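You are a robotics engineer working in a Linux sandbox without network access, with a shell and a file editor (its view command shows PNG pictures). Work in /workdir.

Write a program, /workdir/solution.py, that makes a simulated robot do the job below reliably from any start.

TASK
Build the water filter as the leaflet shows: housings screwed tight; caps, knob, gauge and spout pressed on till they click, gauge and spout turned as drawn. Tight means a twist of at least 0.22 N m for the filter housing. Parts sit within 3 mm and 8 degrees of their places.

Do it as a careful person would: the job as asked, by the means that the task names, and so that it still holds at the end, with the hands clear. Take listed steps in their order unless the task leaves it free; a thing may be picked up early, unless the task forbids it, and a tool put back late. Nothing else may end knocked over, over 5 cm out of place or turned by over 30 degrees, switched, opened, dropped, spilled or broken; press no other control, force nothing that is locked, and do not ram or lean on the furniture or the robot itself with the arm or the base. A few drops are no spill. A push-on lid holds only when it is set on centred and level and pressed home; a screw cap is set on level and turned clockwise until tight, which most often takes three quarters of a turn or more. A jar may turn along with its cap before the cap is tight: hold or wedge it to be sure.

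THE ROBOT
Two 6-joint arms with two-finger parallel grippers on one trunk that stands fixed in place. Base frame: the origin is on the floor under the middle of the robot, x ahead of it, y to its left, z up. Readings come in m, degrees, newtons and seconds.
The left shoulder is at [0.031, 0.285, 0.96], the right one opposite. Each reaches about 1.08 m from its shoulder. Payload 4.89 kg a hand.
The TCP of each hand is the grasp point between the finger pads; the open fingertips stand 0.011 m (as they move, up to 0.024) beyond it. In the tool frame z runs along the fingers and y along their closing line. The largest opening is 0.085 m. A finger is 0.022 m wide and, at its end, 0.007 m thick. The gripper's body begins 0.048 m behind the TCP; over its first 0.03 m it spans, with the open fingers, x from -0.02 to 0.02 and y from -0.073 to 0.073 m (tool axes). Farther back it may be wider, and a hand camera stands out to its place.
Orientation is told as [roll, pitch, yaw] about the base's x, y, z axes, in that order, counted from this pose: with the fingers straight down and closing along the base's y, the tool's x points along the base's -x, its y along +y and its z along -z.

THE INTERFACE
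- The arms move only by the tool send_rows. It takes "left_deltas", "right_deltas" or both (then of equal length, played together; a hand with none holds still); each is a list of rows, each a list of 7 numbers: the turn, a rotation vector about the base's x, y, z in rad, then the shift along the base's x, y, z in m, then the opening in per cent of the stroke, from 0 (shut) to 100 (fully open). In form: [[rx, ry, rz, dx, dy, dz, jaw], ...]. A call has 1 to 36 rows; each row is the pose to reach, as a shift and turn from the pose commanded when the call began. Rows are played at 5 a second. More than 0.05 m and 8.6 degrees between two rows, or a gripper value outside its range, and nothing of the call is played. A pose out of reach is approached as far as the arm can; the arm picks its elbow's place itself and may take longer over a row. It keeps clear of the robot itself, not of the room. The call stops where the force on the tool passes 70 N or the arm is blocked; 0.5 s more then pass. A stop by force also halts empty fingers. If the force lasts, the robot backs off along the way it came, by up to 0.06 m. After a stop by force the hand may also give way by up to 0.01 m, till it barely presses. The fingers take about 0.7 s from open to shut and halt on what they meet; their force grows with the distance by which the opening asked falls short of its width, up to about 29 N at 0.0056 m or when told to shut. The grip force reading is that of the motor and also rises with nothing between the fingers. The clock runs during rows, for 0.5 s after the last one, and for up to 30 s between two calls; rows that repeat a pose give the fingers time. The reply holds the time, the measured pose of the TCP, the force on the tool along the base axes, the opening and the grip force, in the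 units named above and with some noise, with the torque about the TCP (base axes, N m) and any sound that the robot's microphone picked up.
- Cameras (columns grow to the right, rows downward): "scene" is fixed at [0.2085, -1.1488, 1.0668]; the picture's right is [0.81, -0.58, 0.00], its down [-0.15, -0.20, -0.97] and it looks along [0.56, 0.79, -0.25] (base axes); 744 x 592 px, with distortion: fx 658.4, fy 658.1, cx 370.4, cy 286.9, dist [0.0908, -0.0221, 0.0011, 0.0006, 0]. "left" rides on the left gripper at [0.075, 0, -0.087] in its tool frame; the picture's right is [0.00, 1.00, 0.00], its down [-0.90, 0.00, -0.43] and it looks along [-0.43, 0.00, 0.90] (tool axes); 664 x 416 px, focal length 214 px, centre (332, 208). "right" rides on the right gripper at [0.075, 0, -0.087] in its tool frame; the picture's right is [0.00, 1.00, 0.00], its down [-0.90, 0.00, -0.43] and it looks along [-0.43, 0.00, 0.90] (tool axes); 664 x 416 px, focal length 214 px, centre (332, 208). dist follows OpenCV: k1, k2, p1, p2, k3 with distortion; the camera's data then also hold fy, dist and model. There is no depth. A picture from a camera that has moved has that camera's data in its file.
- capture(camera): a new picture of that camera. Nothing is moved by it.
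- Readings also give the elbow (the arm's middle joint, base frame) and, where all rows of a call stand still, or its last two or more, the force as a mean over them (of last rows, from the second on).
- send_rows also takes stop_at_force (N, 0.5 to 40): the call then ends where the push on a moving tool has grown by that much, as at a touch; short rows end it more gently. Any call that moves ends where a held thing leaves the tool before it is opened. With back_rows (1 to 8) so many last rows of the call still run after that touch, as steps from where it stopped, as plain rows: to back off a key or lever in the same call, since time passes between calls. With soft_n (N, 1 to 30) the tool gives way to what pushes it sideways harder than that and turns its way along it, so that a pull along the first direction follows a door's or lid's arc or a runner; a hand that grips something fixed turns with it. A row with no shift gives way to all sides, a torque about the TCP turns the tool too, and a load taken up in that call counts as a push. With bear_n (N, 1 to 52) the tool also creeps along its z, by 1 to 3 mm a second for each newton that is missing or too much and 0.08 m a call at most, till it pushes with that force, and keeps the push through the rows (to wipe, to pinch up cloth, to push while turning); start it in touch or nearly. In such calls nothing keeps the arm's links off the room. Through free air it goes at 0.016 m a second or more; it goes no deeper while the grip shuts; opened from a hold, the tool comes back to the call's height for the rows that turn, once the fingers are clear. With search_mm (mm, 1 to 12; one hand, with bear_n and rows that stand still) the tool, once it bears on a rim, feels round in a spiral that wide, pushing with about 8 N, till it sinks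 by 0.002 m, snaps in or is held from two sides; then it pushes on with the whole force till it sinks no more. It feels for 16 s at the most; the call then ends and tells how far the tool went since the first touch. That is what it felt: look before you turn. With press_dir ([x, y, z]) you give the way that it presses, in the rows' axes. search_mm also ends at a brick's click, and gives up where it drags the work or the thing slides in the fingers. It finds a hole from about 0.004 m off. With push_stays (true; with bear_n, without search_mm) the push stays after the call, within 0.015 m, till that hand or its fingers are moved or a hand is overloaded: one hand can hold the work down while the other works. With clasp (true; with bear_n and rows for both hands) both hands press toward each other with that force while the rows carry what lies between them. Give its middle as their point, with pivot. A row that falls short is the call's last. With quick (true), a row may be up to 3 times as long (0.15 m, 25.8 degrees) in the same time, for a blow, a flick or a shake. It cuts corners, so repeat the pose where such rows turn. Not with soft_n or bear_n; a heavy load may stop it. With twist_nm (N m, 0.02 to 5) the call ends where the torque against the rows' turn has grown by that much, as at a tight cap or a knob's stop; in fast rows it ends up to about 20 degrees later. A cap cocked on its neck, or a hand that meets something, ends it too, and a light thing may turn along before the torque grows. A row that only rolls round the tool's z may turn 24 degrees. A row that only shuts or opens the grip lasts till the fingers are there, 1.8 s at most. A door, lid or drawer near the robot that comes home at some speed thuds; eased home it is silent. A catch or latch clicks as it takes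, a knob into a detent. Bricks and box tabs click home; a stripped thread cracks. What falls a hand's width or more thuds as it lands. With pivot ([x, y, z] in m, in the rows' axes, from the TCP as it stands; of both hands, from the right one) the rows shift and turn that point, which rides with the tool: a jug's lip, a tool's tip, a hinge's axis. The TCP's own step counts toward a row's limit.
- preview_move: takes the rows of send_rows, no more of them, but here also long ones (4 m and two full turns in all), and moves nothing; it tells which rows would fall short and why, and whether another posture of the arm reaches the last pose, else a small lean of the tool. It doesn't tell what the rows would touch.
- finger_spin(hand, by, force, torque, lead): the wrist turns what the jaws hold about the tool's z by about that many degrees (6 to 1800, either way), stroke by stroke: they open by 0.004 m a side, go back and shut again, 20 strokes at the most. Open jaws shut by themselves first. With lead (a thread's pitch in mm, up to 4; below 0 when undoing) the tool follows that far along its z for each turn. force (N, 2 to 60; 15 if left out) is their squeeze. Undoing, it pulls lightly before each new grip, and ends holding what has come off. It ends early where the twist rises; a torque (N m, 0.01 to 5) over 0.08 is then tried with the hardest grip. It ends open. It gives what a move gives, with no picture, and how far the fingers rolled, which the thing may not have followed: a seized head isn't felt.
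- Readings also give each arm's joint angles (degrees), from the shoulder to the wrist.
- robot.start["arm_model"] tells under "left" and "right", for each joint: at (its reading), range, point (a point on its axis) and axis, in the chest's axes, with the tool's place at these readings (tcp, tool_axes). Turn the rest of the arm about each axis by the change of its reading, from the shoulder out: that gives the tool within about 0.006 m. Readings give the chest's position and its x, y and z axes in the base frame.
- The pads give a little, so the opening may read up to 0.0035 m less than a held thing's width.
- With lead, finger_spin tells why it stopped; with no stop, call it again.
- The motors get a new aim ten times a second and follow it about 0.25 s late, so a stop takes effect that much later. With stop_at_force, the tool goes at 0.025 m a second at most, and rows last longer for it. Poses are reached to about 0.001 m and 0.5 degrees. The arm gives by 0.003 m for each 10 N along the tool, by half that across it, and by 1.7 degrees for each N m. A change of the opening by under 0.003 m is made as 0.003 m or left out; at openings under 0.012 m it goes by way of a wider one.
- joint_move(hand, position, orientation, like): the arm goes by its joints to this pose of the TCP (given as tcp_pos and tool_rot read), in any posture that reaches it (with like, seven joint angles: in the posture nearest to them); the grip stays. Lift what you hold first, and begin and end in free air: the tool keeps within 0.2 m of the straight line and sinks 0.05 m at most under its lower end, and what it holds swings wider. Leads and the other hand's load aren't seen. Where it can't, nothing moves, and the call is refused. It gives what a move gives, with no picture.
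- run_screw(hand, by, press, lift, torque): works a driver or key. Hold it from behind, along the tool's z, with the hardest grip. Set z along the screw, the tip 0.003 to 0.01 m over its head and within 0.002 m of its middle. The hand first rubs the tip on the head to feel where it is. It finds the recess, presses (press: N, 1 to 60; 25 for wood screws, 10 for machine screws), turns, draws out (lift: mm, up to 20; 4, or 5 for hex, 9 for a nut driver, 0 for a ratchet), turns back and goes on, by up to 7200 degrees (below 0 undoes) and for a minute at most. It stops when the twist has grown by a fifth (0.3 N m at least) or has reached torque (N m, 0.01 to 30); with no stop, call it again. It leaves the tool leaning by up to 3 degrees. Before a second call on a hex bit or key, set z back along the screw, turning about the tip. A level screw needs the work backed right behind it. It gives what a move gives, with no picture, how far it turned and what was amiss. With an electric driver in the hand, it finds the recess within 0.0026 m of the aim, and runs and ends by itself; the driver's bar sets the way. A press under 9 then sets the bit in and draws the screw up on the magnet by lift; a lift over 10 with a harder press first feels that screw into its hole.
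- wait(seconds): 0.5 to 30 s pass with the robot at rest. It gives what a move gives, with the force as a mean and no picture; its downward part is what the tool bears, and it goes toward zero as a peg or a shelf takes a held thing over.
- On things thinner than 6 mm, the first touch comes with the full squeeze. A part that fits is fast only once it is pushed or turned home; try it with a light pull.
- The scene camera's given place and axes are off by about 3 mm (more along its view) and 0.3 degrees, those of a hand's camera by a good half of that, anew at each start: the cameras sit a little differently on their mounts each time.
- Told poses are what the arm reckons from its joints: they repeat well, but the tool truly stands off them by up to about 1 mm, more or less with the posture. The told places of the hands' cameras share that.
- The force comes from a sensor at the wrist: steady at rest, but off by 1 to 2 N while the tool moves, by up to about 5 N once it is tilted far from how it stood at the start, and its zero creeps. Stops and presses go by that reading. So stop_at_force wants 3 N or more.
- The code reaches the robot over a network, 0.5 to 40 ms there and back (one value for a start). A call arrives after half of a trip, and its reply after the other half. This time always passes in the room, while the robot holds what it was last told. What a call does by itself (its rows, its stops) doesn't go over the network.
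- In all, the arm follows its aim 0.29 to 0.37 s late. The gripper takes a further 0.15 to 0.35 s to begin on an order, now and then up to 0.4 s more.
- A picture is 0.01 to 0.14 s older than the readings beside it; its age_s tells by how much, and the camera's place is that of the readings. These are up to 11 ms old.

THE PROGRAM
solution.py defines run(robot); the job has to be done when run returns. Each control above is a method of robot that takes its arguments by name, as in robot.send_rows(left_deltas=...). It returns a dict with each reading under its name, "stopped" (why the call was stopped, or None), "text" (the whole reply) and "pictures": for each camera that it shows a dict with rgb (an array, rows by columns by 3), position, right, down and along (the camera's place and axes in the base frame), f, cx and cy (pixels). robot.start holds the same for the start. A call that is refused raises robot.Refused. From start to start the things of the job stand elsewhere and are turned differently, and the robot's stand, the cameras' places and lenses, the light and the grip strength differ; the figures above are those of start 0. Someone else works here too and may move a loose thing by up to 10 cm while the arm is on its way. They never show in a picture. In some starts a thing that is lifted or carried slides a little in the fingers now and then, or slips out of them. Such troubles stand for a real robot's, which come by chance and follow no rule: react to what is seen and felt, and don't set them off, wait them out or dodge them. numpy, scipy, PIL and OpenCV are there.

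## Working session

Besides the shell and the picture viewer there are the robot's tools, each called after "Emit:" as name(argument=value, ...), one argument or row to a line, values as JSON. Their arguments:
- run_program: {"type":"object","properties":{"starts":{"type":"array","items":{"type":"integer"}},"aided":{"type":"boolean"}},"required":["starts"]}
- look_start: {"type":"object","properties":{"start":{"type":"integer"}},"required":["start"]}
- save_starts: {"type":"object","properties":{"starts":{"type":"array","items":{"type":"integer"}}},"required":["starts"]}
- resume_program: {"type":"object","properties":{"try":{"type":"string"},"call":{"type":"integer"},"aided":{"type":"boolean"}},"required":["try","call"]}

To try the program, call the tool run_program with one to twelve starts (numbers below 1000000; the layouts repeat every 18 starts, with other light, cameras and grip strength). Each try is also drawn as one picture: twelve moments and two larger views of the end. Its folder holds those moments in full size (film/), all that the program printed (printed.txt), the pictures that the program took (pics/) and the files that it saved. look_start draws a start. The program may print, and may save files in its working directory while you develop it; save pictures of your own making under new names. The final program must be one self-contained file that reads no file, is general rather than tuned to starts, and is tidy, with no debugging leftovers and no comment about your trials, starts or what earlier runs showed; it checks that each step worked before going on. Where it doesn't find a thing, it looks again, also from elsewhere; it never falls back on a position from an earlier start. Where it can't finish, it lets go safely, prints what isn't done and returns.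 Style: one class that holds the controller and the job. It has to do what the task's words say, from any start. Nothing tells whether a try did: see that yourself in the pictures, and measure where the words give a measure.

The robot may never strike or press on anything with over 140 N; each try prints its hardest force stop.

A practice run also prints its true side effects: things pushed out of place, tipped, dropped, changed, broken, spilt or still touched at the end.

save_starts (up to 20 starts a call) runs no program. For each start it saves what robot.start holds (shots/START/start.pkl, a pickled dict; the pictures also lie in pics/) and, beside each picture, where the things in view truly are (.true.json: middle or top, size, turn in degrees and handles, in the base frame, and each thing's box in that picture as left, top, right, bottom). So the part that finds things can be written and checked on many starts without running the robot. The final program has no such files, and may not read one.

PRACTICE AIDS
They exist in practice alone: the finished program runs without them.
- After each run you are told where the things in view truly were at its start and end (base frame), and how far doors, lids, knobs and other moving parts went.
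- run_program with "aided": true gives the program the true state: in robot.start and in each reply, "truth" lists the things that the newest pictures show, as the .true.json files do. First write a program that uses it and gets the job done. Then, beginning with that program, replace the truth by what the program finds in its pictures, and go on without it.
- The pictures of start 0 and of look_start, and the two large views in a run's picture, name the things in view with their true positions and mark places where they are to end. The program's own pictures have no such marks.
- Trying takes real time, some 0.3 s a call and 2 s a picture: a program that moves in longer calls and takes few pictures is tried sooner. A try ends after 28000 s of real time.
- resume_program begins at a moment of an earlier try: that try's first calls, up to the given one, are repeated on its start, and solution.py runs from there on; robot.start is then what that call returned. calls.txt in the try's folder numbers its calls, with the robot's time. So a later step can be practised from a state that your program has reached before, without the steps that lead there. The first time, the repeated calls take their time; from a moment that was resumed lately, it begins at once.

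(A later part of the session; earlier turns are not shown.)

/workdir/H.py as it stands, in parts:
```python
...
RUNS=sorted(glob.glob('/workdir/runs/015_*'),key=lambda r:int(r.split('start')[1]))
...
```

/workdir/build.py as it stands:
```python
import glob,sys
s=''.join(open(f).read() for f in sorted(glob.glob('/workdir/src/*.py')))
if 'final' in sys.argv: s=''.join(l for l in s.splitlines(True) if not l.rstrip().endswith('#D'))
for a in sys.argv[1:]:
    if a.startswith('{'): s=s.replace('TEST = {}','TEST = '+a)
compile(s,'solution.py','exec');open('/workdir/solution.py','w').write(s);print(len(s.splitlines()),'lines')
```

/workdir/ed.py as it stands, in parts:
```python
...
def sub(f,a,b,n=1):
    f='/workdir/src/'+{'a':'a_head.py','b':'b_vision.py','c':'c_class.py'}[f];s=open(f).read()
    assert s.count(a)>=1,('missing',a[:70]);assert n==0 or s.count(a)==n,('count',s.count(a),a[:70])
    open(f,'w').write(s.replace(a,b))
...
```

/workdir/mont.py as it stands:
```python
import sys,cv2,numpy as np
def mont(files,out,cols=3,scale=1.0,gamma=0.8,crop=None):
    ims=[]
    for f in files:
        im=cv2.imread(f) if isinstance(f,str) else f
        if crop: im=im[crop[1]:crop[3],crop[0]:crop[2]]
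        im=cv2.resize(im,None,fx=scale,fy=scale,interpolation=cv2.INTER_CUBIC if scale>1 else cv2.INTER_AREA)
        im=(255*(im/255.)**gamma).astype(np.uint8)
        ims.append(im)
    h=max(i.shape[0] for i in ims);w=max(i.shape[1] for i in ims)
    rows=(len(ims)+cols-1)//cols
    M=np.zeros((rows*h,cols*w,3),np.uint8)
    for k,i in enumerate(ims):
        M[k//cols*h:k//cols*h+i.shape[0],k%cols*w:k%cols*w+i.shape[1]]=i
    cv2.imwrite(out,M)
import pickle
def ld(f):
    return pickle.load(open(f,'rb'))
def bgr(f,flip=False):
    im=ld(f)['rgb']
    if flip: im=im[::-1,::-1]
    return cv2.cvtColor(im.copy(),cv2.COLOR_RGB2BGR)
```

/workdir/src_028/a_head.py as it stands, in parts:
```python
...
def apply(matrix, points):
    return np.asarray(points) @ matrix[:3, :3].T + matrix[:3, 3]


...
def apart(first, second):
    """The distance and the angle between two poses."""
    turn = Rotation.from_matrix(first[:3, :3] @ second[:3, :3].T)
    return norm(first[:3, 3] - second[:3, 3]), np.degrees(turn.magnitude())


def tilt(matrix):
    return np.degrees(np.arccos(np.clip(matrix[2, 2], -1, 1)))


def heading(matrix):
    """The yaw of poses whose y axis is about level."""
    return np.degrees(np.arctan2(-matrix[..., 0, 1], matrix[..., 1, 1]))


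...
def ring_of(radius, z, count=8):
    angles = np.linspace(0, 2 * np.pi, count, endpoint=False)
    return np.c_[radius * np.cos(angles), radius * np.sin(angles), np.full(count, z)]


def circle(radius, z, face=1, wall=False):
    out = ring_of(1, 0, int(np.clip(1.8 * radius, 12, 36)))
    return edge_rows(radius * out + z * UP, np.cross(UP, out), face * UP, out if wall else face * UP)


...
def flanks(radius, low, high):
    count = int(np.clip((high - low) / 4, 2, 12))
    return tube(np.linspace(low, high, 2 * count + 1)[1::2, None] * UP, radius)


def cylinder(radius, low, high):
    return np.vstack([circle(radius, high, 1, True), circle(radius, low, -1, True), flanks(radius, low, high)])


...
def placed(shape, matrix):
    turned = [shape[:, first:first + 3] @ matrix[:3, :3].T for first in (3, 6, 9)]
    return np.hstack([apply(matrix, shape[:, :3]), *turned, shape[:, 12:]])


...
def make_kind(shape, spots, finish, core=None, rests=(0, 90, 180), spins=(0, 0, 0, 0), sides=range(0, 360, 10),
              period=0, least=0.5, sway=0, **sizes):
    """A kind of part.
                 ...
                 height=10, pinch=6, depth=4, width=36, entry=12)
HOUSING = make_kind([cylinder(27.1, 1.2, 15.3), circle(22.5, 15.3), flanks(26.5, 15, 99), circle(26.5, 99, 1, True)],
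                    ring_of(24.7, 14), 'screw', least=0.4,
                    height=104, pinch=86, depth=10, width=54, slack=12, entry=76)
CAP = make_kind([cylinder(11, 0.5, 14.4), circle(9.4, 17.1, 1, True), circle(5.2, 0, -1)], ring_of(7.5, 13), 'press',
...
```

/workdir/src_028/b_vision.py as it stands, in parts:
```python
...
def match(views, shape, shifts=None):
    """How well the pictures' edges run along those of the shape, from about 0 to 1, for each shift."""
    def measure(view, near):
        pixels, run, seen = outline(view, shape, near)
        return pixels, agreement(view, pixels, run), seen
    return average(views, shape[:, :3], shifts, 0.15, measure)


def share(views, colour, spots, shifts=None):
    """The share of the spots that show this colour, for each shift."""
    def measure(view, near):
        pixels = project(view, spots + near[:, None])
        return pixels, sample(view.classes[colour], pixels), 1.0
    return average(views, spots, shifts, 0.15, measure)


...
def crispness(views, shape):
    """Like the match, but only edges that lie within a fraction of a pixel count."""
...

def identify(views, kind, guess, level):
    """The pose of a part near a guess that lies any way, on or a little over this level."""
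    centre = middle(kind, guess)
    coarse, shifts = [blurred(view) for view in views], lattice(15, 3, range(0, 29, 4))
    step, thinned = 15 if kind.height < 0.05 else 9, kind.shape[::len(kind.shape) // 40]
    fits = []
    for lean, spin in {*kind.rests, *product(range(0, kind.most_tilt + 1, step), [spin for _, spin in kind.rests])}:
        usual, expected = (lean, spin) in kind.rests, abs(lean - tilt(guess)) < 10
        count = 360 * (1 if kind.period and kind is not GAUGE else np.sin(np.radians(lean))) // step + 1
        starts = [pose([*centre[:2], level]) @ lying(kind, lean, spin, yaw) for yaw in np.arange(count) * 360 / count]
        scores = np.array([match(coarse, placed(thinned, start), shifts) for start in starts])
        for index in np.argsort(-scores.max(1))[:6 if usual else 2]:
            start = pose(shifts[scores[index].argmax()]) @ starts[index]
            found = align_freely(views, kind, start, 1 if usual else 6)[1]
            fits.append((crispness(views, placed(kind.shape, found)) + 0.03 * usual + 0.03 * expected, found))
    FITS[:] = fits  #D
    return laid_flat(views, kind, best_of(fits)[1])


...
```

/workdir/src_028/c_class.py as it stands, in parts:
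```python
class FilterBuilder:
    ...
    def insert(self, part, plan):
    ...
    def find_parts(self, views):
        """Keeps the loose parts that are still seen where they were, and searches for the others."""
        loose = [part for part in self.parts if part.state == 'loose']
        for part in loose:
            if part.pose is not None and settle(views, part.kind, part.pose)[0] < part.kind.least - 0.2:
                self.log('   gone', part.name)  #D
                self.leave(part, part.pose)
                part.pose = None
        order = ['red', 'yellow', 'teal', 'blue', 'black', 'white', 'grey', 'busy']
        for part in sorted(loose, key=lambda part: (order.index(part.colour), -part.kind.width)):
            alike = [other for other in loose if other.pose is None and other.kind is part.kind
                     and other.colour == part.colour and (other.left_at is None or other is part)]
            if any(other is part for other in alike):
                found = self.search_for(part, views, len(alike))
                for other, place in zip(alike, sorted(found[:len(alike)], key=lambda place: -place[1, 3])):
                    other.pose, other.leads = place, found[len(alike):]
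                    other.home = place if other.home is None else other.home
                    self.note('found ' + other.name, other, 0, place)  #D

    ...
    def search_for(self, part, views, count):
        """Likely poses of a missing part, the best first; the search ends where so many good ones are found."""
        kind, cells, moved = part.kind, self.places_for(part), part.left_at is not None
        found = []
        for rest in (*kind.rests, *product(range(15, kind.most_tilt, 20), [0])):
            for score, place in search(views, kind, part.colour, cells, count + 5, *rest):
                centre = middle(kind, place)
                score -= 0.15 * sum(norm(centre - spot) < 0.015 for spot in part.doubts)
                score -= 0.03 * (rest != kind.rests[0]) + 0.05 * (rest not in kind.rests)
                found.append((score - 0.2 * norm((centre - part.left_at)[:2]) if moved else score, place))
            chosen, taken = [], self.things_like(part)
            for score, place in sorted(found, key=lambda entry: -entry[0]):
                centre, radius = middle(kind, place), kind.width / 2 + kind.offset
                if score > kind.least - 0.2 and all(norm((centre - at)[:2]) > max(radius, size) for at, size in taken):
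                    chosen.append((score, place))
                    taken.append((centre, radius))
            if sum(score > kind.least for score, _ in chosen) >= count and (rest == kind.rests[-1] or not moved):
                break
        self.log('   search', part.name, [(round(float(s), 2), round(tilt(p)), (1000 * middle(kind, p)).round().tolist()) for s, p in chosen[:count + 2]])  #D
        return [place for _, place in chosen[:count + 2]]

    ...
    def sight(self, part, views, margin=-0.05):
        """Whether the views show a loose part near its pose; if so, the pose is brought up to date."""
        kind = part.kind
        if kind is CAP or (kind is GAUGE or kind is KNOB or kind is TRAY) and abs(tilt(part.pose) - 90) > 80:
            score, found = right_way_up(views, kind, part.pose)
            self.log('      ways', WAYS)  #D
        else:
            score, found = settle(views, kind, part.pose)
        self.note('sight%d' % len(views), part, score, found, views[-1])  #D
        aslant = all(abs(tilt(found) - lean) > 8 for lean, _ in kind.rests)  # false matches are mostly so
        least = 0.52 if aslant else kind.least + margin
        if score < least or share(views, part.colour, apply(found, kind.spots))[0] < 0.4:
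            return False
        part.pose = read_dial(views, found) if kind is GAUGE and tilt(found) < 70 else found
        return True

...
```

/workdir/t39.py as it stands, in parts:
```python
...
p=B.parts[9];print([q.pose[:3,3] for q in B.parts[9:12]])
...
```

```bash
cd /workdir && cat t41.py; cat t39.py; cat rp.py; cat ed.py; cat dry.py; ls runs | tail -20
```

```text
from rp import *
import re
CASES=[]
def load():
    f='/workdir/hcases.pkl'
    if os.path.exists(f): return ld(f)
    C=[]
    for r,t,ok in [('023_start1',433.4,1),('023_start1',487.7,1),('023_start1',737.5,0),('023_start1',972,0),('023_start14',443.2,0),('023_start14',811,1),('023_start3',283.7,1),('023_start3',520.1,1),('023_start3',616.8,0),('023_start3',718.7,0),('023_start8',149.2,0),('023_start8',190.1,1),('023_start9',580.6,0),('023_start9',808.7,1),('024_start1016',666.2,0),('024_start1018',670.7,0),('024_start1018',712.6,0),('024_start1018',754.1,1),('024_start1024',382,1)]:
        ts=sorted(float(f.split('k_')[-1][:-4]) for f in glob.glob('/workdir/runs/%s/k_*'%r));ts=[x for x in ts if x<t+.05][-3:]
        V=[KV(r,x)[1] for x in ts];l=[l for l in open('/workdir/runs/%s/log.txt'%r) if 'sight3' in l and abs(float(l.split()[0])-t)<.06][0]
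        m=re.search(r'\[(.*?)\] tilt (\S+) yaw (\S+)',l);c=np.array(m.group(1).split(),float)/1000
        best=max((align_resting(V,HOUSING,pose(c)@pose(pitch=float(m.group(2)),yaw=y)@pose(-.052*UP)) for y in range(0,360,10)),key=lambda e:e[0]-20*norm(middle(HOUSING,e[1])-c))
        C.append((r,t,ok,V,best[1]))
    R=Rep('028_start2024');V=R.at(477,481,485)
    for c,tl,y,ok in (([.678,.106,.754],82,-52,1),([.624,.175,.74],98,126,0),([.753,.094,.752],72,-81,1),([.805,.045,.737],90,-90,1)):
        best=max((align_freely(V,HOUSING,pose(c)@pose(pitch=tl,yaw=y+d)@pose(-.052*UP),3) for d in range(-16,17,4)),key=lambda e:e[0]);C.append(('2024',0,ok,V,best[1]))
    pickle.dump(C,open(f,'wb'));return C
def tint(views,T):
    out=[]
    S=placed(flanks(26.5,20,95),T)
    for v in views:
        p,run,seen=outline(v,S);n=p-project(v,S[:,:3]);n/=norm(n,axis=1,keepdims=True)
        a,b=(sample(v.tints,(p+s*n)[None])[0] for s in (-3,3));ok=seen&(sample(v.free,np.stack([p-3*n,p+3*n])).min(0)>0)
        out.append((a-b)[ok])
    d=np.vstack(out);return d
if __name__=='__main__':
  for r,t,ok,V,T in load():
    d=tint(V,T);br=d[:,1]-d[:,0]
    body=np.vstack([flanks(26.5, 15, 99), circle(26.5, 99, 1, True)]);col=np.vstack([cylinder(27.1, 1.2, 15.3), circle(22.5, 15.3)])
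    print(r[4:],t,ok,'tilt %3.0f'%tilt(T),'match %.2f'%match(V,placed(HOUSING.shape,T))[0],'collar %.2f body %.2f'%(match(V,placed(col,T))[0],match(V,placed(body,T))[0]),'n',len(d),'br med %.3f share %.2f'%(np.median(br),np.mean(np.clip(br/.05,-1,1))),'light %.3f'%np.median(d[:,2]))
from rp import *
R=Rep('028_start2024');B=R.B;R.done(9)
print([round(t) for t in R.ts if t>430][:60])
B.sight_base(R.at(440,444),105);print(B.base[:3,3],heading(B.base),B.back)
p=B.parts[9];print([q.pose[:3,3] for q in B.parts[9:12]])
p.pose=None;p.left_at=np.array([.72,.27,.9]);p.radius=.425
for ts in ((451,455,464),(477,481,485)):
    V=R.at(*ts);t=time.time();F=B.search_for(p,V,3);print(time.time()-t)
    ims=[]
    for f in F[:3]:
        g=identify(V,HOUSING,f,TABLE);print(middle(HOUSING,g),round(tilt(g)),round(heading(g)),settle(V,HOUSING,g)[0],share(V,'grey',apply(g,HOUSING.spots)),[(round(float(s),2),round(tilt(p))) for s,p in sorted(FITS,key=lambda e:-e[0])[:5]])
        ims.append(np.hstack([crop(v,[placed(HOUSING.shape,g)],middle(HOUSING,g),80,3) for v in V]))
cv2.imwrite('/workdir/m.png',np.vstack(ims))
from H import *
class Rep:
    """state of a run without logs, rebuilt from its pictures"""
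    def __init__(s,r):
        r='/workdir/runs/'+r;s.ts=[float(l.split()[1]) for l in open(r+'/calls.txt') if 'capture' in l]
        s.fs=sorted((x for x in glob.glob(r+'/pics/*.png') if '/000_' not in x),key=lambda x:int(x.split('/')[-1].split('_')[0]));s.k=0
        B=s.B=FilterBuilder(Record(start={}));B.log=lambda *a:None;B.truth=None;B.note=lambda *a:None
        B.travel=lambda *a:None;B.use=lambda h:setattr(B,'hand',h)
        def look(): s.k+=1;return s.view(s.k-1)
        B.look=look;os.chdir('/workdir/tmpd')
        f=r+'/state.pkl'
        if not os.path.exists(f):
            B.get_bearings();pickle.dump(({n:getattr(B,n) for n in('base','back','homes','rails','mounts','tops','ground')},[p.pose for p in B.parts]),open(f,'wb'))
        d,P=ld(f);vars(B).update(d)
        for p,T in zip(B.parts,P): p.pose=p.home=T
        B.log=lambda *a:print(*a)
    def view(s,k):
        f=s.fs[k];p=json.load(open(f[:-3]+'json'));p['rgb']=cv2.imread(f)[...,::-1].copy();h='left' if 'left' in f.split('/')[-1] else 'right'
        v=make_view(p,toolof(p),.085);v.hand=h;return remounted(v,s.B.mounts.get(h,np.zeros(6)))
    def at(s,*ts): return [s.view(int(np.argmin(abs(np.array(s.ts)-t)))) for t in ts]
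    def done(s,n):
        for p in s.B.parts[:n]: p.state,p.pose='done',s.B.base@p.seat
import re
def sub(f,a,b,n=1):
    f='/workdir/src/'+{'a':'a_head.py','b':'b_vision.py','c':'c_class.py'}[f];s=open(f).read()
    assert s.count(a)>=1,('missing',a[:70]);assert n==0 or s.count(a)==n,('count',s.count(a),a[:70])
    open(f,'w').write(s.replace(a,b))
def func(f,name,new):
    f='/workdir/src/'+{'a':'a_head.py','b':'b_vision.py','c':'c_class.py'}[f];L=open(f).read().split('\n')
    i=[k for k,l in enumerate(L) if re.match(r'(    )?def %s\('%name,l)];assert len(i)==1,(name,i);i=i[0]
    ind=len(L[i])-len(L[i].lstrip());j=i+1
    while j<len(L) and (not L[j].strip() or L[j].strip()=='#D' or len(L[j])-len(L[j].lstrip())>ind): j+=1
    while not L[j-1].strip() or L[j-1].strip()=='#D': j-=1
    L[i:j]=new.strip('\n').split('\n') if new else [];open(f,'w').write('\n'.join(L))
from H import *
class Fake:
    class Refused(Exception): pass
    def __init__(s):
        s.T={'left':tool_pose([.53,.18,1.02]),'right':tool_pose([.5,-.25,1.06])};s.w={'left':.085,'right':.085};s.t=0;s.n=0;s.turn=0;s.tq=0;s.start=s.rep()
    def rep(s,stopped=None,heard=None):
        d=dict(time=s.t,stopped=stopped,heard=heard,text='')
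        for h,T in s.T.items():
            d.update({h+'_tcp_pos':T[:3,3].copy(),h+'_tool_rot':Rotation.from_matrix(T[:3,:3]*[-1,1,-1]).as_euler('xyz',degrees=True),h+'_force':[0,0,0],h+'_wrist_torque':[0,0,s.tq],h+'_gripper_width':s.w[h]})
        return d
    def send_rows(s,**k):
        h='left' if 'left_deltas' in k else 'right';R=np.array(k[h+'_deltas']);assert 1<=len(R)<=36;T0=s.T[h];prev=T0;st=None
        for r in R:
            T=T0.copy();T[:3,:3]=Rotation.from_rotvec(r[:3]).as_matrix()@T0[:3,:3];T[:3,3]+=r[3:6];d,a=apart(T,prev);assert d<.0499 and a<8.59,(d,a);prev=T;s.t+=.2
            assert reachable(h,T,.817,170),('unreach',h,T[:3,3])
            if 'twist_nm' in k:
                s.turn+=5
                if s.turn>1085: st='twist';s.turn=-1;break
        if s.turn==-1 and len(R)==1: s.tq+=.1
        if R[0,6]>0 and s.tq>0: s.tq=0;s.turn=0
        if 'stop_at_force' in k and R[0,6]==0: prev=raised(prev,.01 if k['stop_at_force']==3.5 and s.part.kind is not GRID else .004)
        s.T[h]=prev;s.t+=.5;s.n+=1;s.w[h]=R[-1,6]/100*.085 or s.part.kind.width
        return s.rep(st,'snap' if k.get('bear_n',0)>15 else None)
def dry(r,verbose=False,mod=None):
    F=Fake();B=FilterBuilder(F);L=[];B.log=lambda *a:L.append(' '.join(map(str,a)))
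    B.base,B.tops,P=ld(r+'/found.pkl');B.shift_base(B.base)
    for p,T in zip(B.parts,P): p.pose=p.home=T
    B.homes=[T[:2,3] for T in P]+[B.base[:2,3]];B.back=max(x for x,_ in B.homes)+.065
    import H;H.match=getattr(H,'match0',H.match);B.find_rails([V(r,'sr%d'%k,'r') for k in range(5)])
    if mod: mod(B)
    v=V(r,'cr0');B.look=lambda:v;B.truth=None;os.chdir('/workdir/tmpd')
    import H
    H.fit0=getattr(H,'fit0',H.fit);H.match0=getattr(H,'match0',H.match)
    H.fit=lambda model,spread,reaches:(model(np.zeros(len(spread))),np.zeros(len(spread)))[1]
    H.match=lambda views,shape,shifts=None:np.full(1 if shifts is None else len(shifts),.7)
    H.share=lambda views,c,s,shifts=None:np.ones(1)
    H.settle=lambda views,kind,guess:(.7,guess);H.read_dial=lambda v,g:g;H.right_way_up=lambda v,k,f:(.7,f)
    H.scan=lambda views,shape,starts,shifts,cost=0:starts[len(starts)//2]
    def ident(views,kind,c,l): return F.part.pose
    H.identify=ident;H.low_side=lambda v,s:None
    H.print=lambda *a:None;B.park();out=[];t0=time.time()
    for p in B.parts:
        F.part=p;L.clear()
        try: B.install(p)
        except RuntimeError as e: out.append('FAIL %s %s %s'%(p.name,e,L[-3:]));p.pose=B.base@p.seat;p.state='done';B.held=None;continue
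        pl=[l for l in L if 'plan' in l or 'SETB' in l or 'rearr' in l];ns=sum('stroke' in l for l in L)
        if verbose: print(p.name,*pl,ns or '',sep=' |')
        last=pl[-1].split()
        out.append('%s%s'%(last[1][0].upper(),last[5])+('*%d'%len(pl) if len(pl)>1 else '')+('/%d'%ns if ns else '')+('!%s(%s,%s)'%(last[3],last[-2],last[-1]) if float(last[3])>3.5 else ''))
    print(r[-7:],'%.0fs %d calls cpu %.0f:'%(F.t,F.n,time.time()-t0),' '.join(out),flush=True)
if __name__=='__main__':
    for r in RUNS[int(sys.argv[1])::int(sys.argv[2])]: dry(r,len(sys.argv)>3)
026_start41
026_start5
027_start1016
027_start2
027_start20
027_start23
027_start38
027_start41
028_start2016
028_start2018
028_start2021
028_start2022
028_start2023
028_start2024
028_start2025
028_start2027
028_start2029
028_start2030
028_start2031
028_start2033
```

```bash
cd /workdir && python3 build.py && cat H.py && python3 t41.py
```

```text
1777 lines
import glob,pickle,sys,os
os.environ.setdefault('OMP_NUM_THREADS','1')
for f in sorted(glob.glob('/workdir/src/*.py')): exec(compile(open(f).read(),f,'exec'))
from mont import mont,ld
np.set_printoptions(precision=2,suppress=True,linewidth=170)
RUNS=sorted(glob.glob('/workdir/runs/015_*'),key=lambda r:int(r.split('start')[1]))
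M=ld('/workdir/mounts.pkl')
CAM=np.eye(4);CAM[:3,:3]=np.array([[0,1,0],[-.90096,0,-.43389],[-.43389,0,.90096]]).T;CAM[:3,3]=[.075,0,-.087]
def toolof(p):
    C=np.eye(4);C[:3,:3]=np.array([p['right'],p['down'],p['along']]).T;C[:3,3]=p['position'];return C@inv(CAM)
def V(r,n,h=None):
    p=ld(f'{r}/{n}.pkl');v=make_view(p,toolof(p),.085)
    return remounted(v,M[r[9:]][h]) if h else v
def tr(r,name): return [t for t in ld(r+'/truth.pkl') if name in t['name']]
def draw(v,shapes,scale=4,pad=10):
    im=cv2.resize(cv2.cvtColor((255*(v.rgb/255.)**.6).astype(np.uint8),cv2.COLOR_RGB2BGR),None,fx=scale,fy=scale,interpolation=cv2.INTER_CUBIC);A=[]
    for S in shapes:
        q,t,s=outline(v,S);A.append(q)
        for a in q[s]: cv2.circle(im,tuple(np.clip(np.round((a+.5)*scale-.5),-9999,9999).astype(int).tolist()),1,(0,255,0),-1)
    if pad is None: return im
    Q=np.vstack(A);lo=np.clip(Q.min(0)-pad,0,None).astype(int)*scale;hi=(Q.max(0)+pad).astype(int)*scale
    return im[lo[1]:hi[1],lo[0]:hi[0]]
import json
def mounts_of(r):
    L=[np.array(l.split('[')[1].split(']')[0].split(),float)[6:] for l in open(r+'/log.txt') if 'calibrate' in l]
    return {'right':L[0],'left':L[1]}
def PV(r,t,w=.085):
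    """view of run r taken at about time t"""
    ts=[float(l.split()[1]) for l in open(r+'/calls.txt') if 'capture' in l];k=int(np.argmin(abs(np.array(ts)-t)))
    f=sorted((x for x in glob.glob(r+'/pics/*.png') if '/000_' not in x),key=lambda x:int(x.split('/')[-1].split('_')[0]))[k];p=json.load(open(f[:-3]+'json'));p['rgb']=cv2.imread(f)[...,::-1].copy()
    h='left' if 'left' in f.split('/')[-1] else 'right';T=toolof(p);v=remounted(make_view(p,T,w),mounts_of(r)[h]);v.tool=T;v.hand=h;return v
def crop(v,shapes,c,half=32,scale=6,gamma=.6):
    im=cv2.resize(cv2.cvtColor((255*(v.rgb/255.)**gamma).astype(np.uint8),cv2.COLOR_RGB2BGR),None,fx=scale,fy=scale,interpolation=cv2.INTER_CUBIC)
    for S in shapes:
        q,t,s=outline(v,S)
        for a in q[s]: cv2.circle(im,tuple(np.clip(np.round((a+.5)*scale-.5),-9999,9999).astype(int).tolist()),1,(0,255,0),-1)
    x,y=(np.clip(project(v,np.array(c)),half,[664-half,416-half])*scale).astype(int);return im[y-half*scale:y+half*scale,x-half*scale:x+half*scale]
def KV(r,t):
    """state and view of run r (name like 019_start0) at time t"""
    r='/workdir/runs/'+r;fs=glob.glob(r+'/k_*.pkl');f=min(fs,key=lambda f:abs(float(f.split('k_')[-1][:-4])-t))
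    k=ld(f);v=PV(r,float(f.split('k_')[-1][:-4]),k['width']);return k,v
def times(r,part,tag):
    return [float(f.split('/d_')[-1].split('_')[0]) for f in sorted(glob.glob(f'/workdir/runs/{r}/d_*_{part}_{tag}*.jpg'))]
def BLD(r,k):
    B=FilterBuilder(Record(start={}));B.log=lambda *a:print(*a);B.truth=k['truth']
    for p,q in zip(B.parts,k['parts']): vars(p).update(q)
    for n in ('base','back','homes','rails','hand','mounts'): setattr(B,n,k[n])
    B.ground=np.load(f'/workdir/runs/{r}/ground.npy');B.tops=np.where(B.ground==DECK,TABLE,B.ground);return B
start1 433.4 1 tilt  90 match 0.59 collar 0.55 body 0.67 n 72 br med 0.287 share 0.68 light -0.190
start1 487.7 1 tilt   0 match 0.79 collar 0.84 body 0.72 n 72 br med 0.329 share 1.00 light -0.151
start1 737.5 0 tilt 160 match 0.35 collar 0.40 body 0.26 n 72 br med 0.268 share 0.80 light -0.610
start1 972 0 tilt 132 match 0.27 collar 0.38 body 0.09 n 72 br med -0.003 share -0.10 light 0.012
start14 443.2 0 tilt 132 match 0.22 collar 0.38 body -0.07 n 72 br med 0.004 share 0.13 light -0.014
start14 811 1 tilt 180 match 0.50 collar 0.53 body 0.46 n 72 br med 0.014 share 0.18 light -0.040
start3 283.7 1 tilt  90 match 0.32 collar 0.29 body 0.35 n 72 br med 0.117 share 0.90 light -0.188
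start3 520.1 1 tilt  90 match 0.34 collar 0.32 body 0.38 n 71 br med 0.151 share 0.95 light -0.069
start3 616.8 0 tilt 131 match 0.20 collar 0.33 body -0.01 n 72 br med -0.008 share -0.10 light 0.013
start3 718.7 0 tilt 130 match 0.20 collar 0.34 body -0.04 n 72 br med -0.001 share -0.09 light -0.001
start8 149.2 0 tilt  18 match 0.34 collar 0.49 body 0.11 n 72 br med 0.061 share 0.43 light 0.009
start8 190.1 1 tilt   0 match 0.56 collar 0.57 body 0.55 n 72 br med 0.386 share 0.81 light 0.001
start9 580.6 0 tilt 101 match 0.12 collar 0.19 body 0.04 n 72 br med -0.003 share -0.10 light 0.019
start9 808.7 1 tilt  90 match 0.44 collar 0.40 body 0.51 n 72 br med 0.218 share 0.85 light -0.217
start1016 666.2 0 tilt  90 match 0.21 collar 0.34 body -0.05 n 72 br med -0.009 share -0.27 light -0.005
start1018 670.7 0 tilt  18 match 0.44 collar 0.64 body 0.12 n 72 br med 0.081 share 0.69 light -0.007
start1018 712.6 0 tilt  17 match 0.44 collar 0.66 body 0.10 n 72 br med 0.047 share 0.46 light -0.008
start1018 754.1 1 tilt   0 match 0.73 collar 0.78 body 0.65 n 72 br med 0.335 share 0.99 light -0.089
start1024 382 1 tilt   0 match 0.74 collar 0.78 body 0.67 n 72 br med 0.258 share 0.89 light -0.175
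 0 1 tilt  82 match 0.46 collar 0.50 body 0.39 n 72 br med 0.126 share 0.89 light -0.127
 0 0 tilt  98 match 0.43 collar 0.53 body 0.11 n 38 br med 0.010 share 0.26 light 0.016
 0 1 tilt  72 match 0.40 collar 0.49 body 0.25 n 72 br med 0.126 share 0.79 light -0.082
 0 1 tilt  89 match 0.31 collar 0.33 body 0.27 n 72 br med 0.047 share 0.18 light -0.060
```

```bash
cd /workdir && python3 - <<'E'
from ed import *
sub('a',"""HOUSING = make_kind([cylinder(27.1, 1.2, 15.3), circle(22.5, 15.3), flanks(26.5, 15, 99), circle(26.5, 99, 1, True)],
                    ring_of(24.7, 14), 'screw', least=0.4,
""","""BOWL = np.vstack([flanks(26.5, 15, 99), circle(26.5, 99, 1, True)])
HOUSING = make_kind([cylinder(27.1, 1.2, 15.3), circle(22.5, 15.3), BOWL], ring_of(24.7, 14), 'screw', least=0.4,
""")
sub('b','''def identify(views, kind, guess, level):''','''def lacks_bowl(views, kind, found):
    """Whether a fallen housing matches by its collar alone, as it also does on other things or the wrong way round."""
    return kind is HOUSING and tilt(found) > 8 and match(views, placed(BOWL, found))[0] < 0.2


def identify(views, kind, guess, level):''')
sub('b',"""            fits.append((crispness(views, placed(kind.shape, found)) + 0.03 * usual + 0.03 * expected, found))
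""","""            hint = 0.03 * usual + 0.03 * expected - 0.15 * lacks_bowl(views, kind, found)
            fits.append((crispness(views, placed(kind.shape, found)) + hint, found))
""")
sub('c',"""                score -= 0.03 * (rest != kind.rests[0]) + 0.05 * (rest not in kind.rests)
""","""                score -= 0.03 * (rest != kind.rests[0]) + 0.05 * (rest not in kind.rests)
                score -= 0.1 * lacks_bowl(views, kind, place)
""")
sub('c',"""        least = 0.52 if aslant else kind.least + margin
        if score < least or share(views, part.colour, apply(found, kind.spots))[0] < 0.4:
""","""        least = 0.28 if kind is HOUSING and tilt(found) > 8 else 0.52 if aslant else kind.least + margin
        coloured = share(views, part.colour, apply(found, kind.spots))[0] >= 0.4
        if score < least or not coloured or lacks_bowl(views, kind, found):
""")
sub('c',"""                for other, place in zip(alike, sorted(found[:len(alike)], key=lambda place: -place[1, 3])):
""","""                nearest_first = sorted(found[:len(alike)], key=lambda place: apart(place, self.base)[0])
                for other, place in zip(alike, nearest_first):
""")
E
python3 build.py; time python3 t39.py; cat t8.py; python3 - <<'E'
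import sys;sys.path.insert(0,'/workdir')
from H import *
for r in RUNS:
    b,tops,P=ld(r+'/found.pkl')
    print(r[-7:],b[:2,3].round(2),round(heading(b)),'| seals',[tuple(p[:2,3].round(2).tolist()) for p in P[:3]],'rings',[tuple(p[:2,3].round(2).tolist()) for p in P[6:9]],'H',[tuple(p[:2,3].round(2).tolist()) for p in P[9:12]])
E
```

```text
1786 lines
[440, 444, 451, 455, 464, 477, 481, 485, 511, 515, 524, 532, 536, 545, 553, 558, 567, 579, 584, 588, 592, 594, 596, 598, 603, 605, 608, 610, 612, 650, 655, 664, 672, 676, 685, 698, 702, 706, 709, 711, 713, 714, 720, 722, 725, 727, 729, 762, 767, 776, 784, 788, 797, 810, 815, 819, 825, 827, 830, 832]
      base edges 903 0.06
      base scanned 0.62 [  3.3 -16. ]
[ 0.69 -0.12  0.71] -97.43794745908427 0.8157159330003343
[array([0.73, 0.36, 0.72]), array([0.74, 0.27, 0.72]), array([0.75, 0.19, 0.72])]
   search housing 1 [(0.34, 81, [678.0, 106.0, 754.0]), (0.28, 72, [753.0, 94.0, 752.0]), (0.22, 90, [805.0, 45.0, 737.0]), (0.21, 99, [624.0, 175.0, 740.0])]
24.762420654296875
[0.68 0.11 0.75] 82 -52 0.4680589238929383 [0.95] [(0.36, 82), (0.34, 79), (0.3, 87), (0.28, 89), (0.28, 98)]
[0.75 0.09 0.75] 72 -81 0.39417614006787327 [0.95] [(0.31, 72), (0.26, 108), (0.21, 77), (0.18, 117), (0.18, 119)]
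[0.8  0.05 0.74] 90 -89 0.2953801169952195 [0.95] [(0.27, 90), (0.27, 90), (0.16, 142), (0.11, 151), (0.11, 107)]
   search housing 1 [(0.35, 81, [678.0, 106.0, 754.0]), (0.28, 72, [753.0, 94.0, 752.0]), (0.23, 90, [805.0, 45.0, 737.0]), (0.21, 99, [624.0, 175.0, 740.0])]
24.00460696220398
[0.68 0.11 0.75] 82 -52 0.45639242489232495 [0.95] [(0.35, 82), (0.34, 82), (0.29, 79), (0.28, 89), (0.27, 98)]
[0.75 0.09 0.75] 72 -81 0.40417883650780334 [0.95] [(0.32, 72), (0.27, 75), (0.23, 108), (0.22, 65), (0.21, 101)]
[0.81 0.05 0.74] 90 -89 0.30489507038168584 [0.95] [(0.28, 90), (0.28, 89), (0.17, 141), (0.12, 129), (0.12, 119)]
from H import *
import re
class Fake: start={'time':0}
def mk(r):
    B=FilterBuilder(Fake());B.truth=ld(r+'/truth.pkl');L=[];B.log=lambda *a:L.append(' '.join(map(str,a)));B.L=L
    vs=[]
    for n in ['sl%d'%k for k in range(4)]+['sr%d'%k for k in range(5)]: v=V(r,n);v.hand=n[1];vs.append(v)
    t0=time.time();B.find_base(vs);t1=time.time()
    vs=[remounted(v,M[r[9:]][v.hand]) for v in vs];B.base=align(vs,B.base_shape(),B.base,B.base,[3,3,0,0,0,2])[1]
    B.map_table(vs);B.find_parts(vs);B.t=(t1-t0,time.time()-t1)
    return B,vs
if __name__=='__main__':
  ims=[]
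  for r in RUNS[int(sys.argv[1])::2]:
    B,vs=mk(r);print(r[-7:],np.round(B.t),B.L[0])
    print('   ',' | '.join(l.split('[')[0].replace('search','').strip()+' '+' '.join(re.findall(r'\((0\.\d+, \d+)',l)) for l in B.L if 'search' in l and ('hous' in l or 'grid' in l or 'spout' in l)))
    old=ld(r+'/found_old.pkl')[2]
    for p,T in zip(B.parts,old):
        if p.kind is SPOUT: T=T@pose(yaw=-90)
        d,a=apart(p.pose,T)
        if d>.002 or p.kind is SPOUT and a>4: print('     differs',p.name,round(d*1000,1),round(a))
    for l in B.L:
        if 'found' in l and 'err' in l and abs(np.array(l.split('err [')[1].split(']')[0].split(),float)).max()>2.5: print(l)
    pickle.dump((B.base,B.tops,[p.pose for p in B.parts]),open(r+'/found.pkl','wb'))
_start1 [ 0.69 -0.16] -92 | seals [(0.61, -0.4), (0.61, -0.49), (0.61, -0.58)] rings [(0.58, 0.26), (0.58, 0.18), (0.59, 0.09)] H [(0.73, 0.27), (0.73, 0.18), (0.74, 0.1)]
_start2 [ 0.86 -0.11] -92 | seals [(0.76, -0.35), (0.76, -0.44), (0.76, -0.53)] rings [(0.75, 0.34), (0.75, 0.26), (0.75, 0.17)] H [(0.9, 0.34), (0.9, 0.26), (0.89, 0.17)]
_start3 [ 0.76 -0.05] -90 | seals [(0.67, -0.3), (0.66, -0.38), (0.66, -0.47)] rings [(0.63, 0.41), (0.63, 0.32), (0.63, 0.23)] H [(0.78, 0.4), (0.78, 0.32), (0.78, 0.23)]
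_start4 [ 0.73 -0.1 ] -90 | seals [(0.63, -0.35), (0.63, -0.43), (0.62, -0.52)] rings [(0.6, 0.33), (0.6, 0.24), (0.6, 0.15)] H [(0.75, 0.33), (0.75, 0.24), (0.75, 0.15)]
_start5 [ 0.71 -0.1 ] -86 | seals [(0.61, -0.35), (0.61, -0.44), (0.61, -0.53)] rings [(0.6, 0.33), (0.6, 0.24), (0.6, 0.15)] H [(0.75, 0.33), (0.75, 0.24), (0.75, 0.15)]
_start6 [ 0.8  -0.06] -93 | seals [(0.71, -0.31), (0.71, -0.39), (0.71, -0.48)] rings [(0.69, 0.37), (0.69, 0.28), (0.7, 0.2)] H [(0.84, 0.38), (0.84, 0.29), (0.85, 0.21)]
_start7 [0.73 0.05] -93 | seals [(0.66, -0.2), (0.66, -0.29), (0.66, -0.38)] rings [(0.64, 0.49), (0.64, 0.41), (0.64, 0.32)] H [(0.78, 0.49), (0.79, 0.41), (0.79, 0.32)]
_start8 [ 0.68 -0.11] -95 | seals [(0.6, -0.35), (0.6, -0.44), (0.6, -0.52)] rings [(0.58, 0.34), (0.59, 0.25), (0.6, 0.17)] H [(0.73, 0.36), (0.74, 0.27), (0.75, 0.18)]
start15 [ 0.74 -0.16] -89 | seals [(0.61, -0.4), (0.61, -0.49), (0.61, -0.58)] rings [(0.6, 0.29), (0.6, 0.21), (0.6, 0.12)] H [(0.75, 0.28), (0.75, 0.2), (0.74, 0.11)]
start16 [ 0.81 -0.11] -87 | seals [(0.71, -0.35), (0.71, -0.44), (0.71, -0.53)] rings [(0.7, 0.33), (0.69, 0.25), (0.68, 0.16)] H [(0.84, 0.32), (0.84, 0.24), (0.83, 0.15)]
start17 [ 0.7  -0.01] -91 | seals [(0.63, -0.26), (0.63, -0.35), (0.63, -0.43)] rings [(0.58, 0.44), (0.58, 0.35), (0.58, 0.27)] H [(0.73, 0.44), (0.73, 0.36), (0.73, 0.27)]
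start18 [ 0.77 -0.09] -93 | seals [(0.67, -0.35), (0.67, -0.44), (0.68, -0.52)] rings [(0.63, 0.33), (0.63, 0.24), (0.63, 0.16)] H [(0.77, 0.33), (0.78, 0.25), (0.78, 0.16)]
real	1m15.695s
user	1m20.973s
sys	0m1.729s
```

```bash
cd /workdir && awk '$2>415 && $2<450' runs/028_start2024/calls.txt | cut -c1-200; cat runs/028_start2024/printed.txt | head -20; sed -i 's/^    for p,T in zip(B.parts,P): p.pose=p.home=T$/    P=list(P)\n    for a in (0,6,9): P[a:a+3]=sorted(P[a:a+3],key=lambda T:apart(T,B.base)[0])\n    for p,T in zip(B.parts,P): p.pose=p.home=T/' dry.py; nproc; (python3 dry.py 0 2 > o1.txt 2>&1 & python3 dry.py 1 2 > o2.txt 2>&1; wait); cat o1.txt o2.txt
```

```text
237 415.6 s send_rows
238 417.0 s send_rows
239 418.4 s send_rows
240 418.4 s capture
241 422.8 s send_rows
242 422.8 s capture
243 424.1 s send_rows
244 424.1 s capture
245 425.2 s send_rows
246 428.1 s send_rows
247 430.3 s send_rows
248 431.7 s send_rows
249 433.6 s send_rows
250 436.6 s send_rows
251 440.2 s send_rows
252 440.2 s capture
253 444.1 s send_rows
254 444.1 s capture
mineral cartridge: it slipped out of the fingers.
housing 1: it slipped out of the fingers.
Stopped: the housing 1 was not found.
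Not done: housing 1, housing 2, housing 3, white cap, black cap, blue cap, gauge, knob, drip tray, drip grid, spout.
2
_start1 862s 386 calls cpu 15: R0!5.0(4,5) R0!5.0(4,5) R0!5.0(4,5) L0 L0 L0 L0 L0 L0 L0/7 L0/7 L5/7 R5 R5 R5 R15!4.5(16,4) R5 R20!6.1(9,4) R0 R0
_start3 878s 400 calls cpu 15: R0!5.3(3,5) R0!5.3(3,5) R0!5.3(3,5) L0 L0 L0 L0 L0 L0 L0/7 L0/7 L5/7 R5 R5 R5 R15!4.5(15,4) R5 R20!5.9(9,4) R0 R0
_start5 857s 384 calls cpu 15: R0!5.0(4,5) R0!5.0(4,5) R0!5.0(4,5) L0 L0 L0 L0 L0 L0 L0/7 L0/7 L0/7 R5 R5 R5 R15!4.5(16,4) R5 R20!6.2(8,4) R0 R0
_start7 875s 394 calls cpu 18: L0!5.6(4,5) R0!5.1(4,5) R0!5.1(4,5) L0 L0 L0 L0 L0 L0 L0/7 L0/7 L0/7 R5 R5 R5 R15!4.5(16,4) R5 R20!6.2(9,4) R0 R0
start15 881s 393 calls cpu 16: R0!5.0(4,5) R0!5.0(4,5) R0!5.0(4,5) L0 L0 L10 L0 L0 R5 L0/7 L0/7 L15/8 R5 R5 R5 R15!4.5(15,4) R5 R20!6.0(9,4) R0 R0
start17 871s 398 calls cpu 16: R0!5.1(4,5) R0!5.1(4,5) R0!5.1(4,5) L0 L0 L0 L0 L0 L0 L0/7 L0/7 L0/7 R5 R5 R5 R15!4.5(16,4) R5 R20!6.1(9,4) R0 R0
_start2 892s 408 calls cpu 16: R10!7.4(3,4) R0!5.3(4,5) R0!5.0(4,5) L10 L15 L25 L10 L15!3.9(34,7) L25!6.9(1000,6) L10/9 L20/9 L30/8!3.6(1000,13) R5 R5 R5 R15!4.5(16,4) R5 R20!6.0(9,4) R0 R0
_start4 859s 386 calls cpu 15: R0!5.3(3,5) R0!5.3(3,5) R0!5.3(3,5) L0 L0 L0 L0 L0 L0 L0/7 L0/7 L5/7 R5 R5 R5 R15!4.5(14,4) R5 R20!6.0(9,4) R0 R0
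_start6 868s 390 calls cpu 15: R0!5.4(4,5) R0!5.0(4,5) R0!5.0(4,5) L0 L0 L5 L0 L0 L5 L0/7 L5/7 L10/8 R5 R5 R5 R15!4.5(16,4) R5 R20!5.9(10,4) R0 R0
_start8 858s 383 calls cpu 16: R0!5.1(4,5) R0!5.1(4,5) R0!5.1(4,5) L0 L0 L0 L0 L0 L0 L0/7 L0/7 L0/7 R5 R5 R5 R15!4.5(16,4) R5 R20!6.2(9,4) R0 R0
start16 888s 400 calls cpu 16: R0!5.1(4,5) R0!5.0(4,5) R0!5.0(4,5) L0 L5 L15 L0 L5 L15!3.9(1000,7) L0/7 L10/8 L20/8 R5 R5 R5 R15!4.5(16,4) R5 R20!5.9(10,4) R0 R0
start18 867s 393 calls cpu 16: R0!5.4(2,5) R0!5.4(2,5) R0!5.4(2,5) L0 L0 L5 L0 L0 L5 L0/7 L0/7 L10/8 R5 R5 R5 R15!4.5(13,4) R5 R20!5.7(10,4) R0 R0
```

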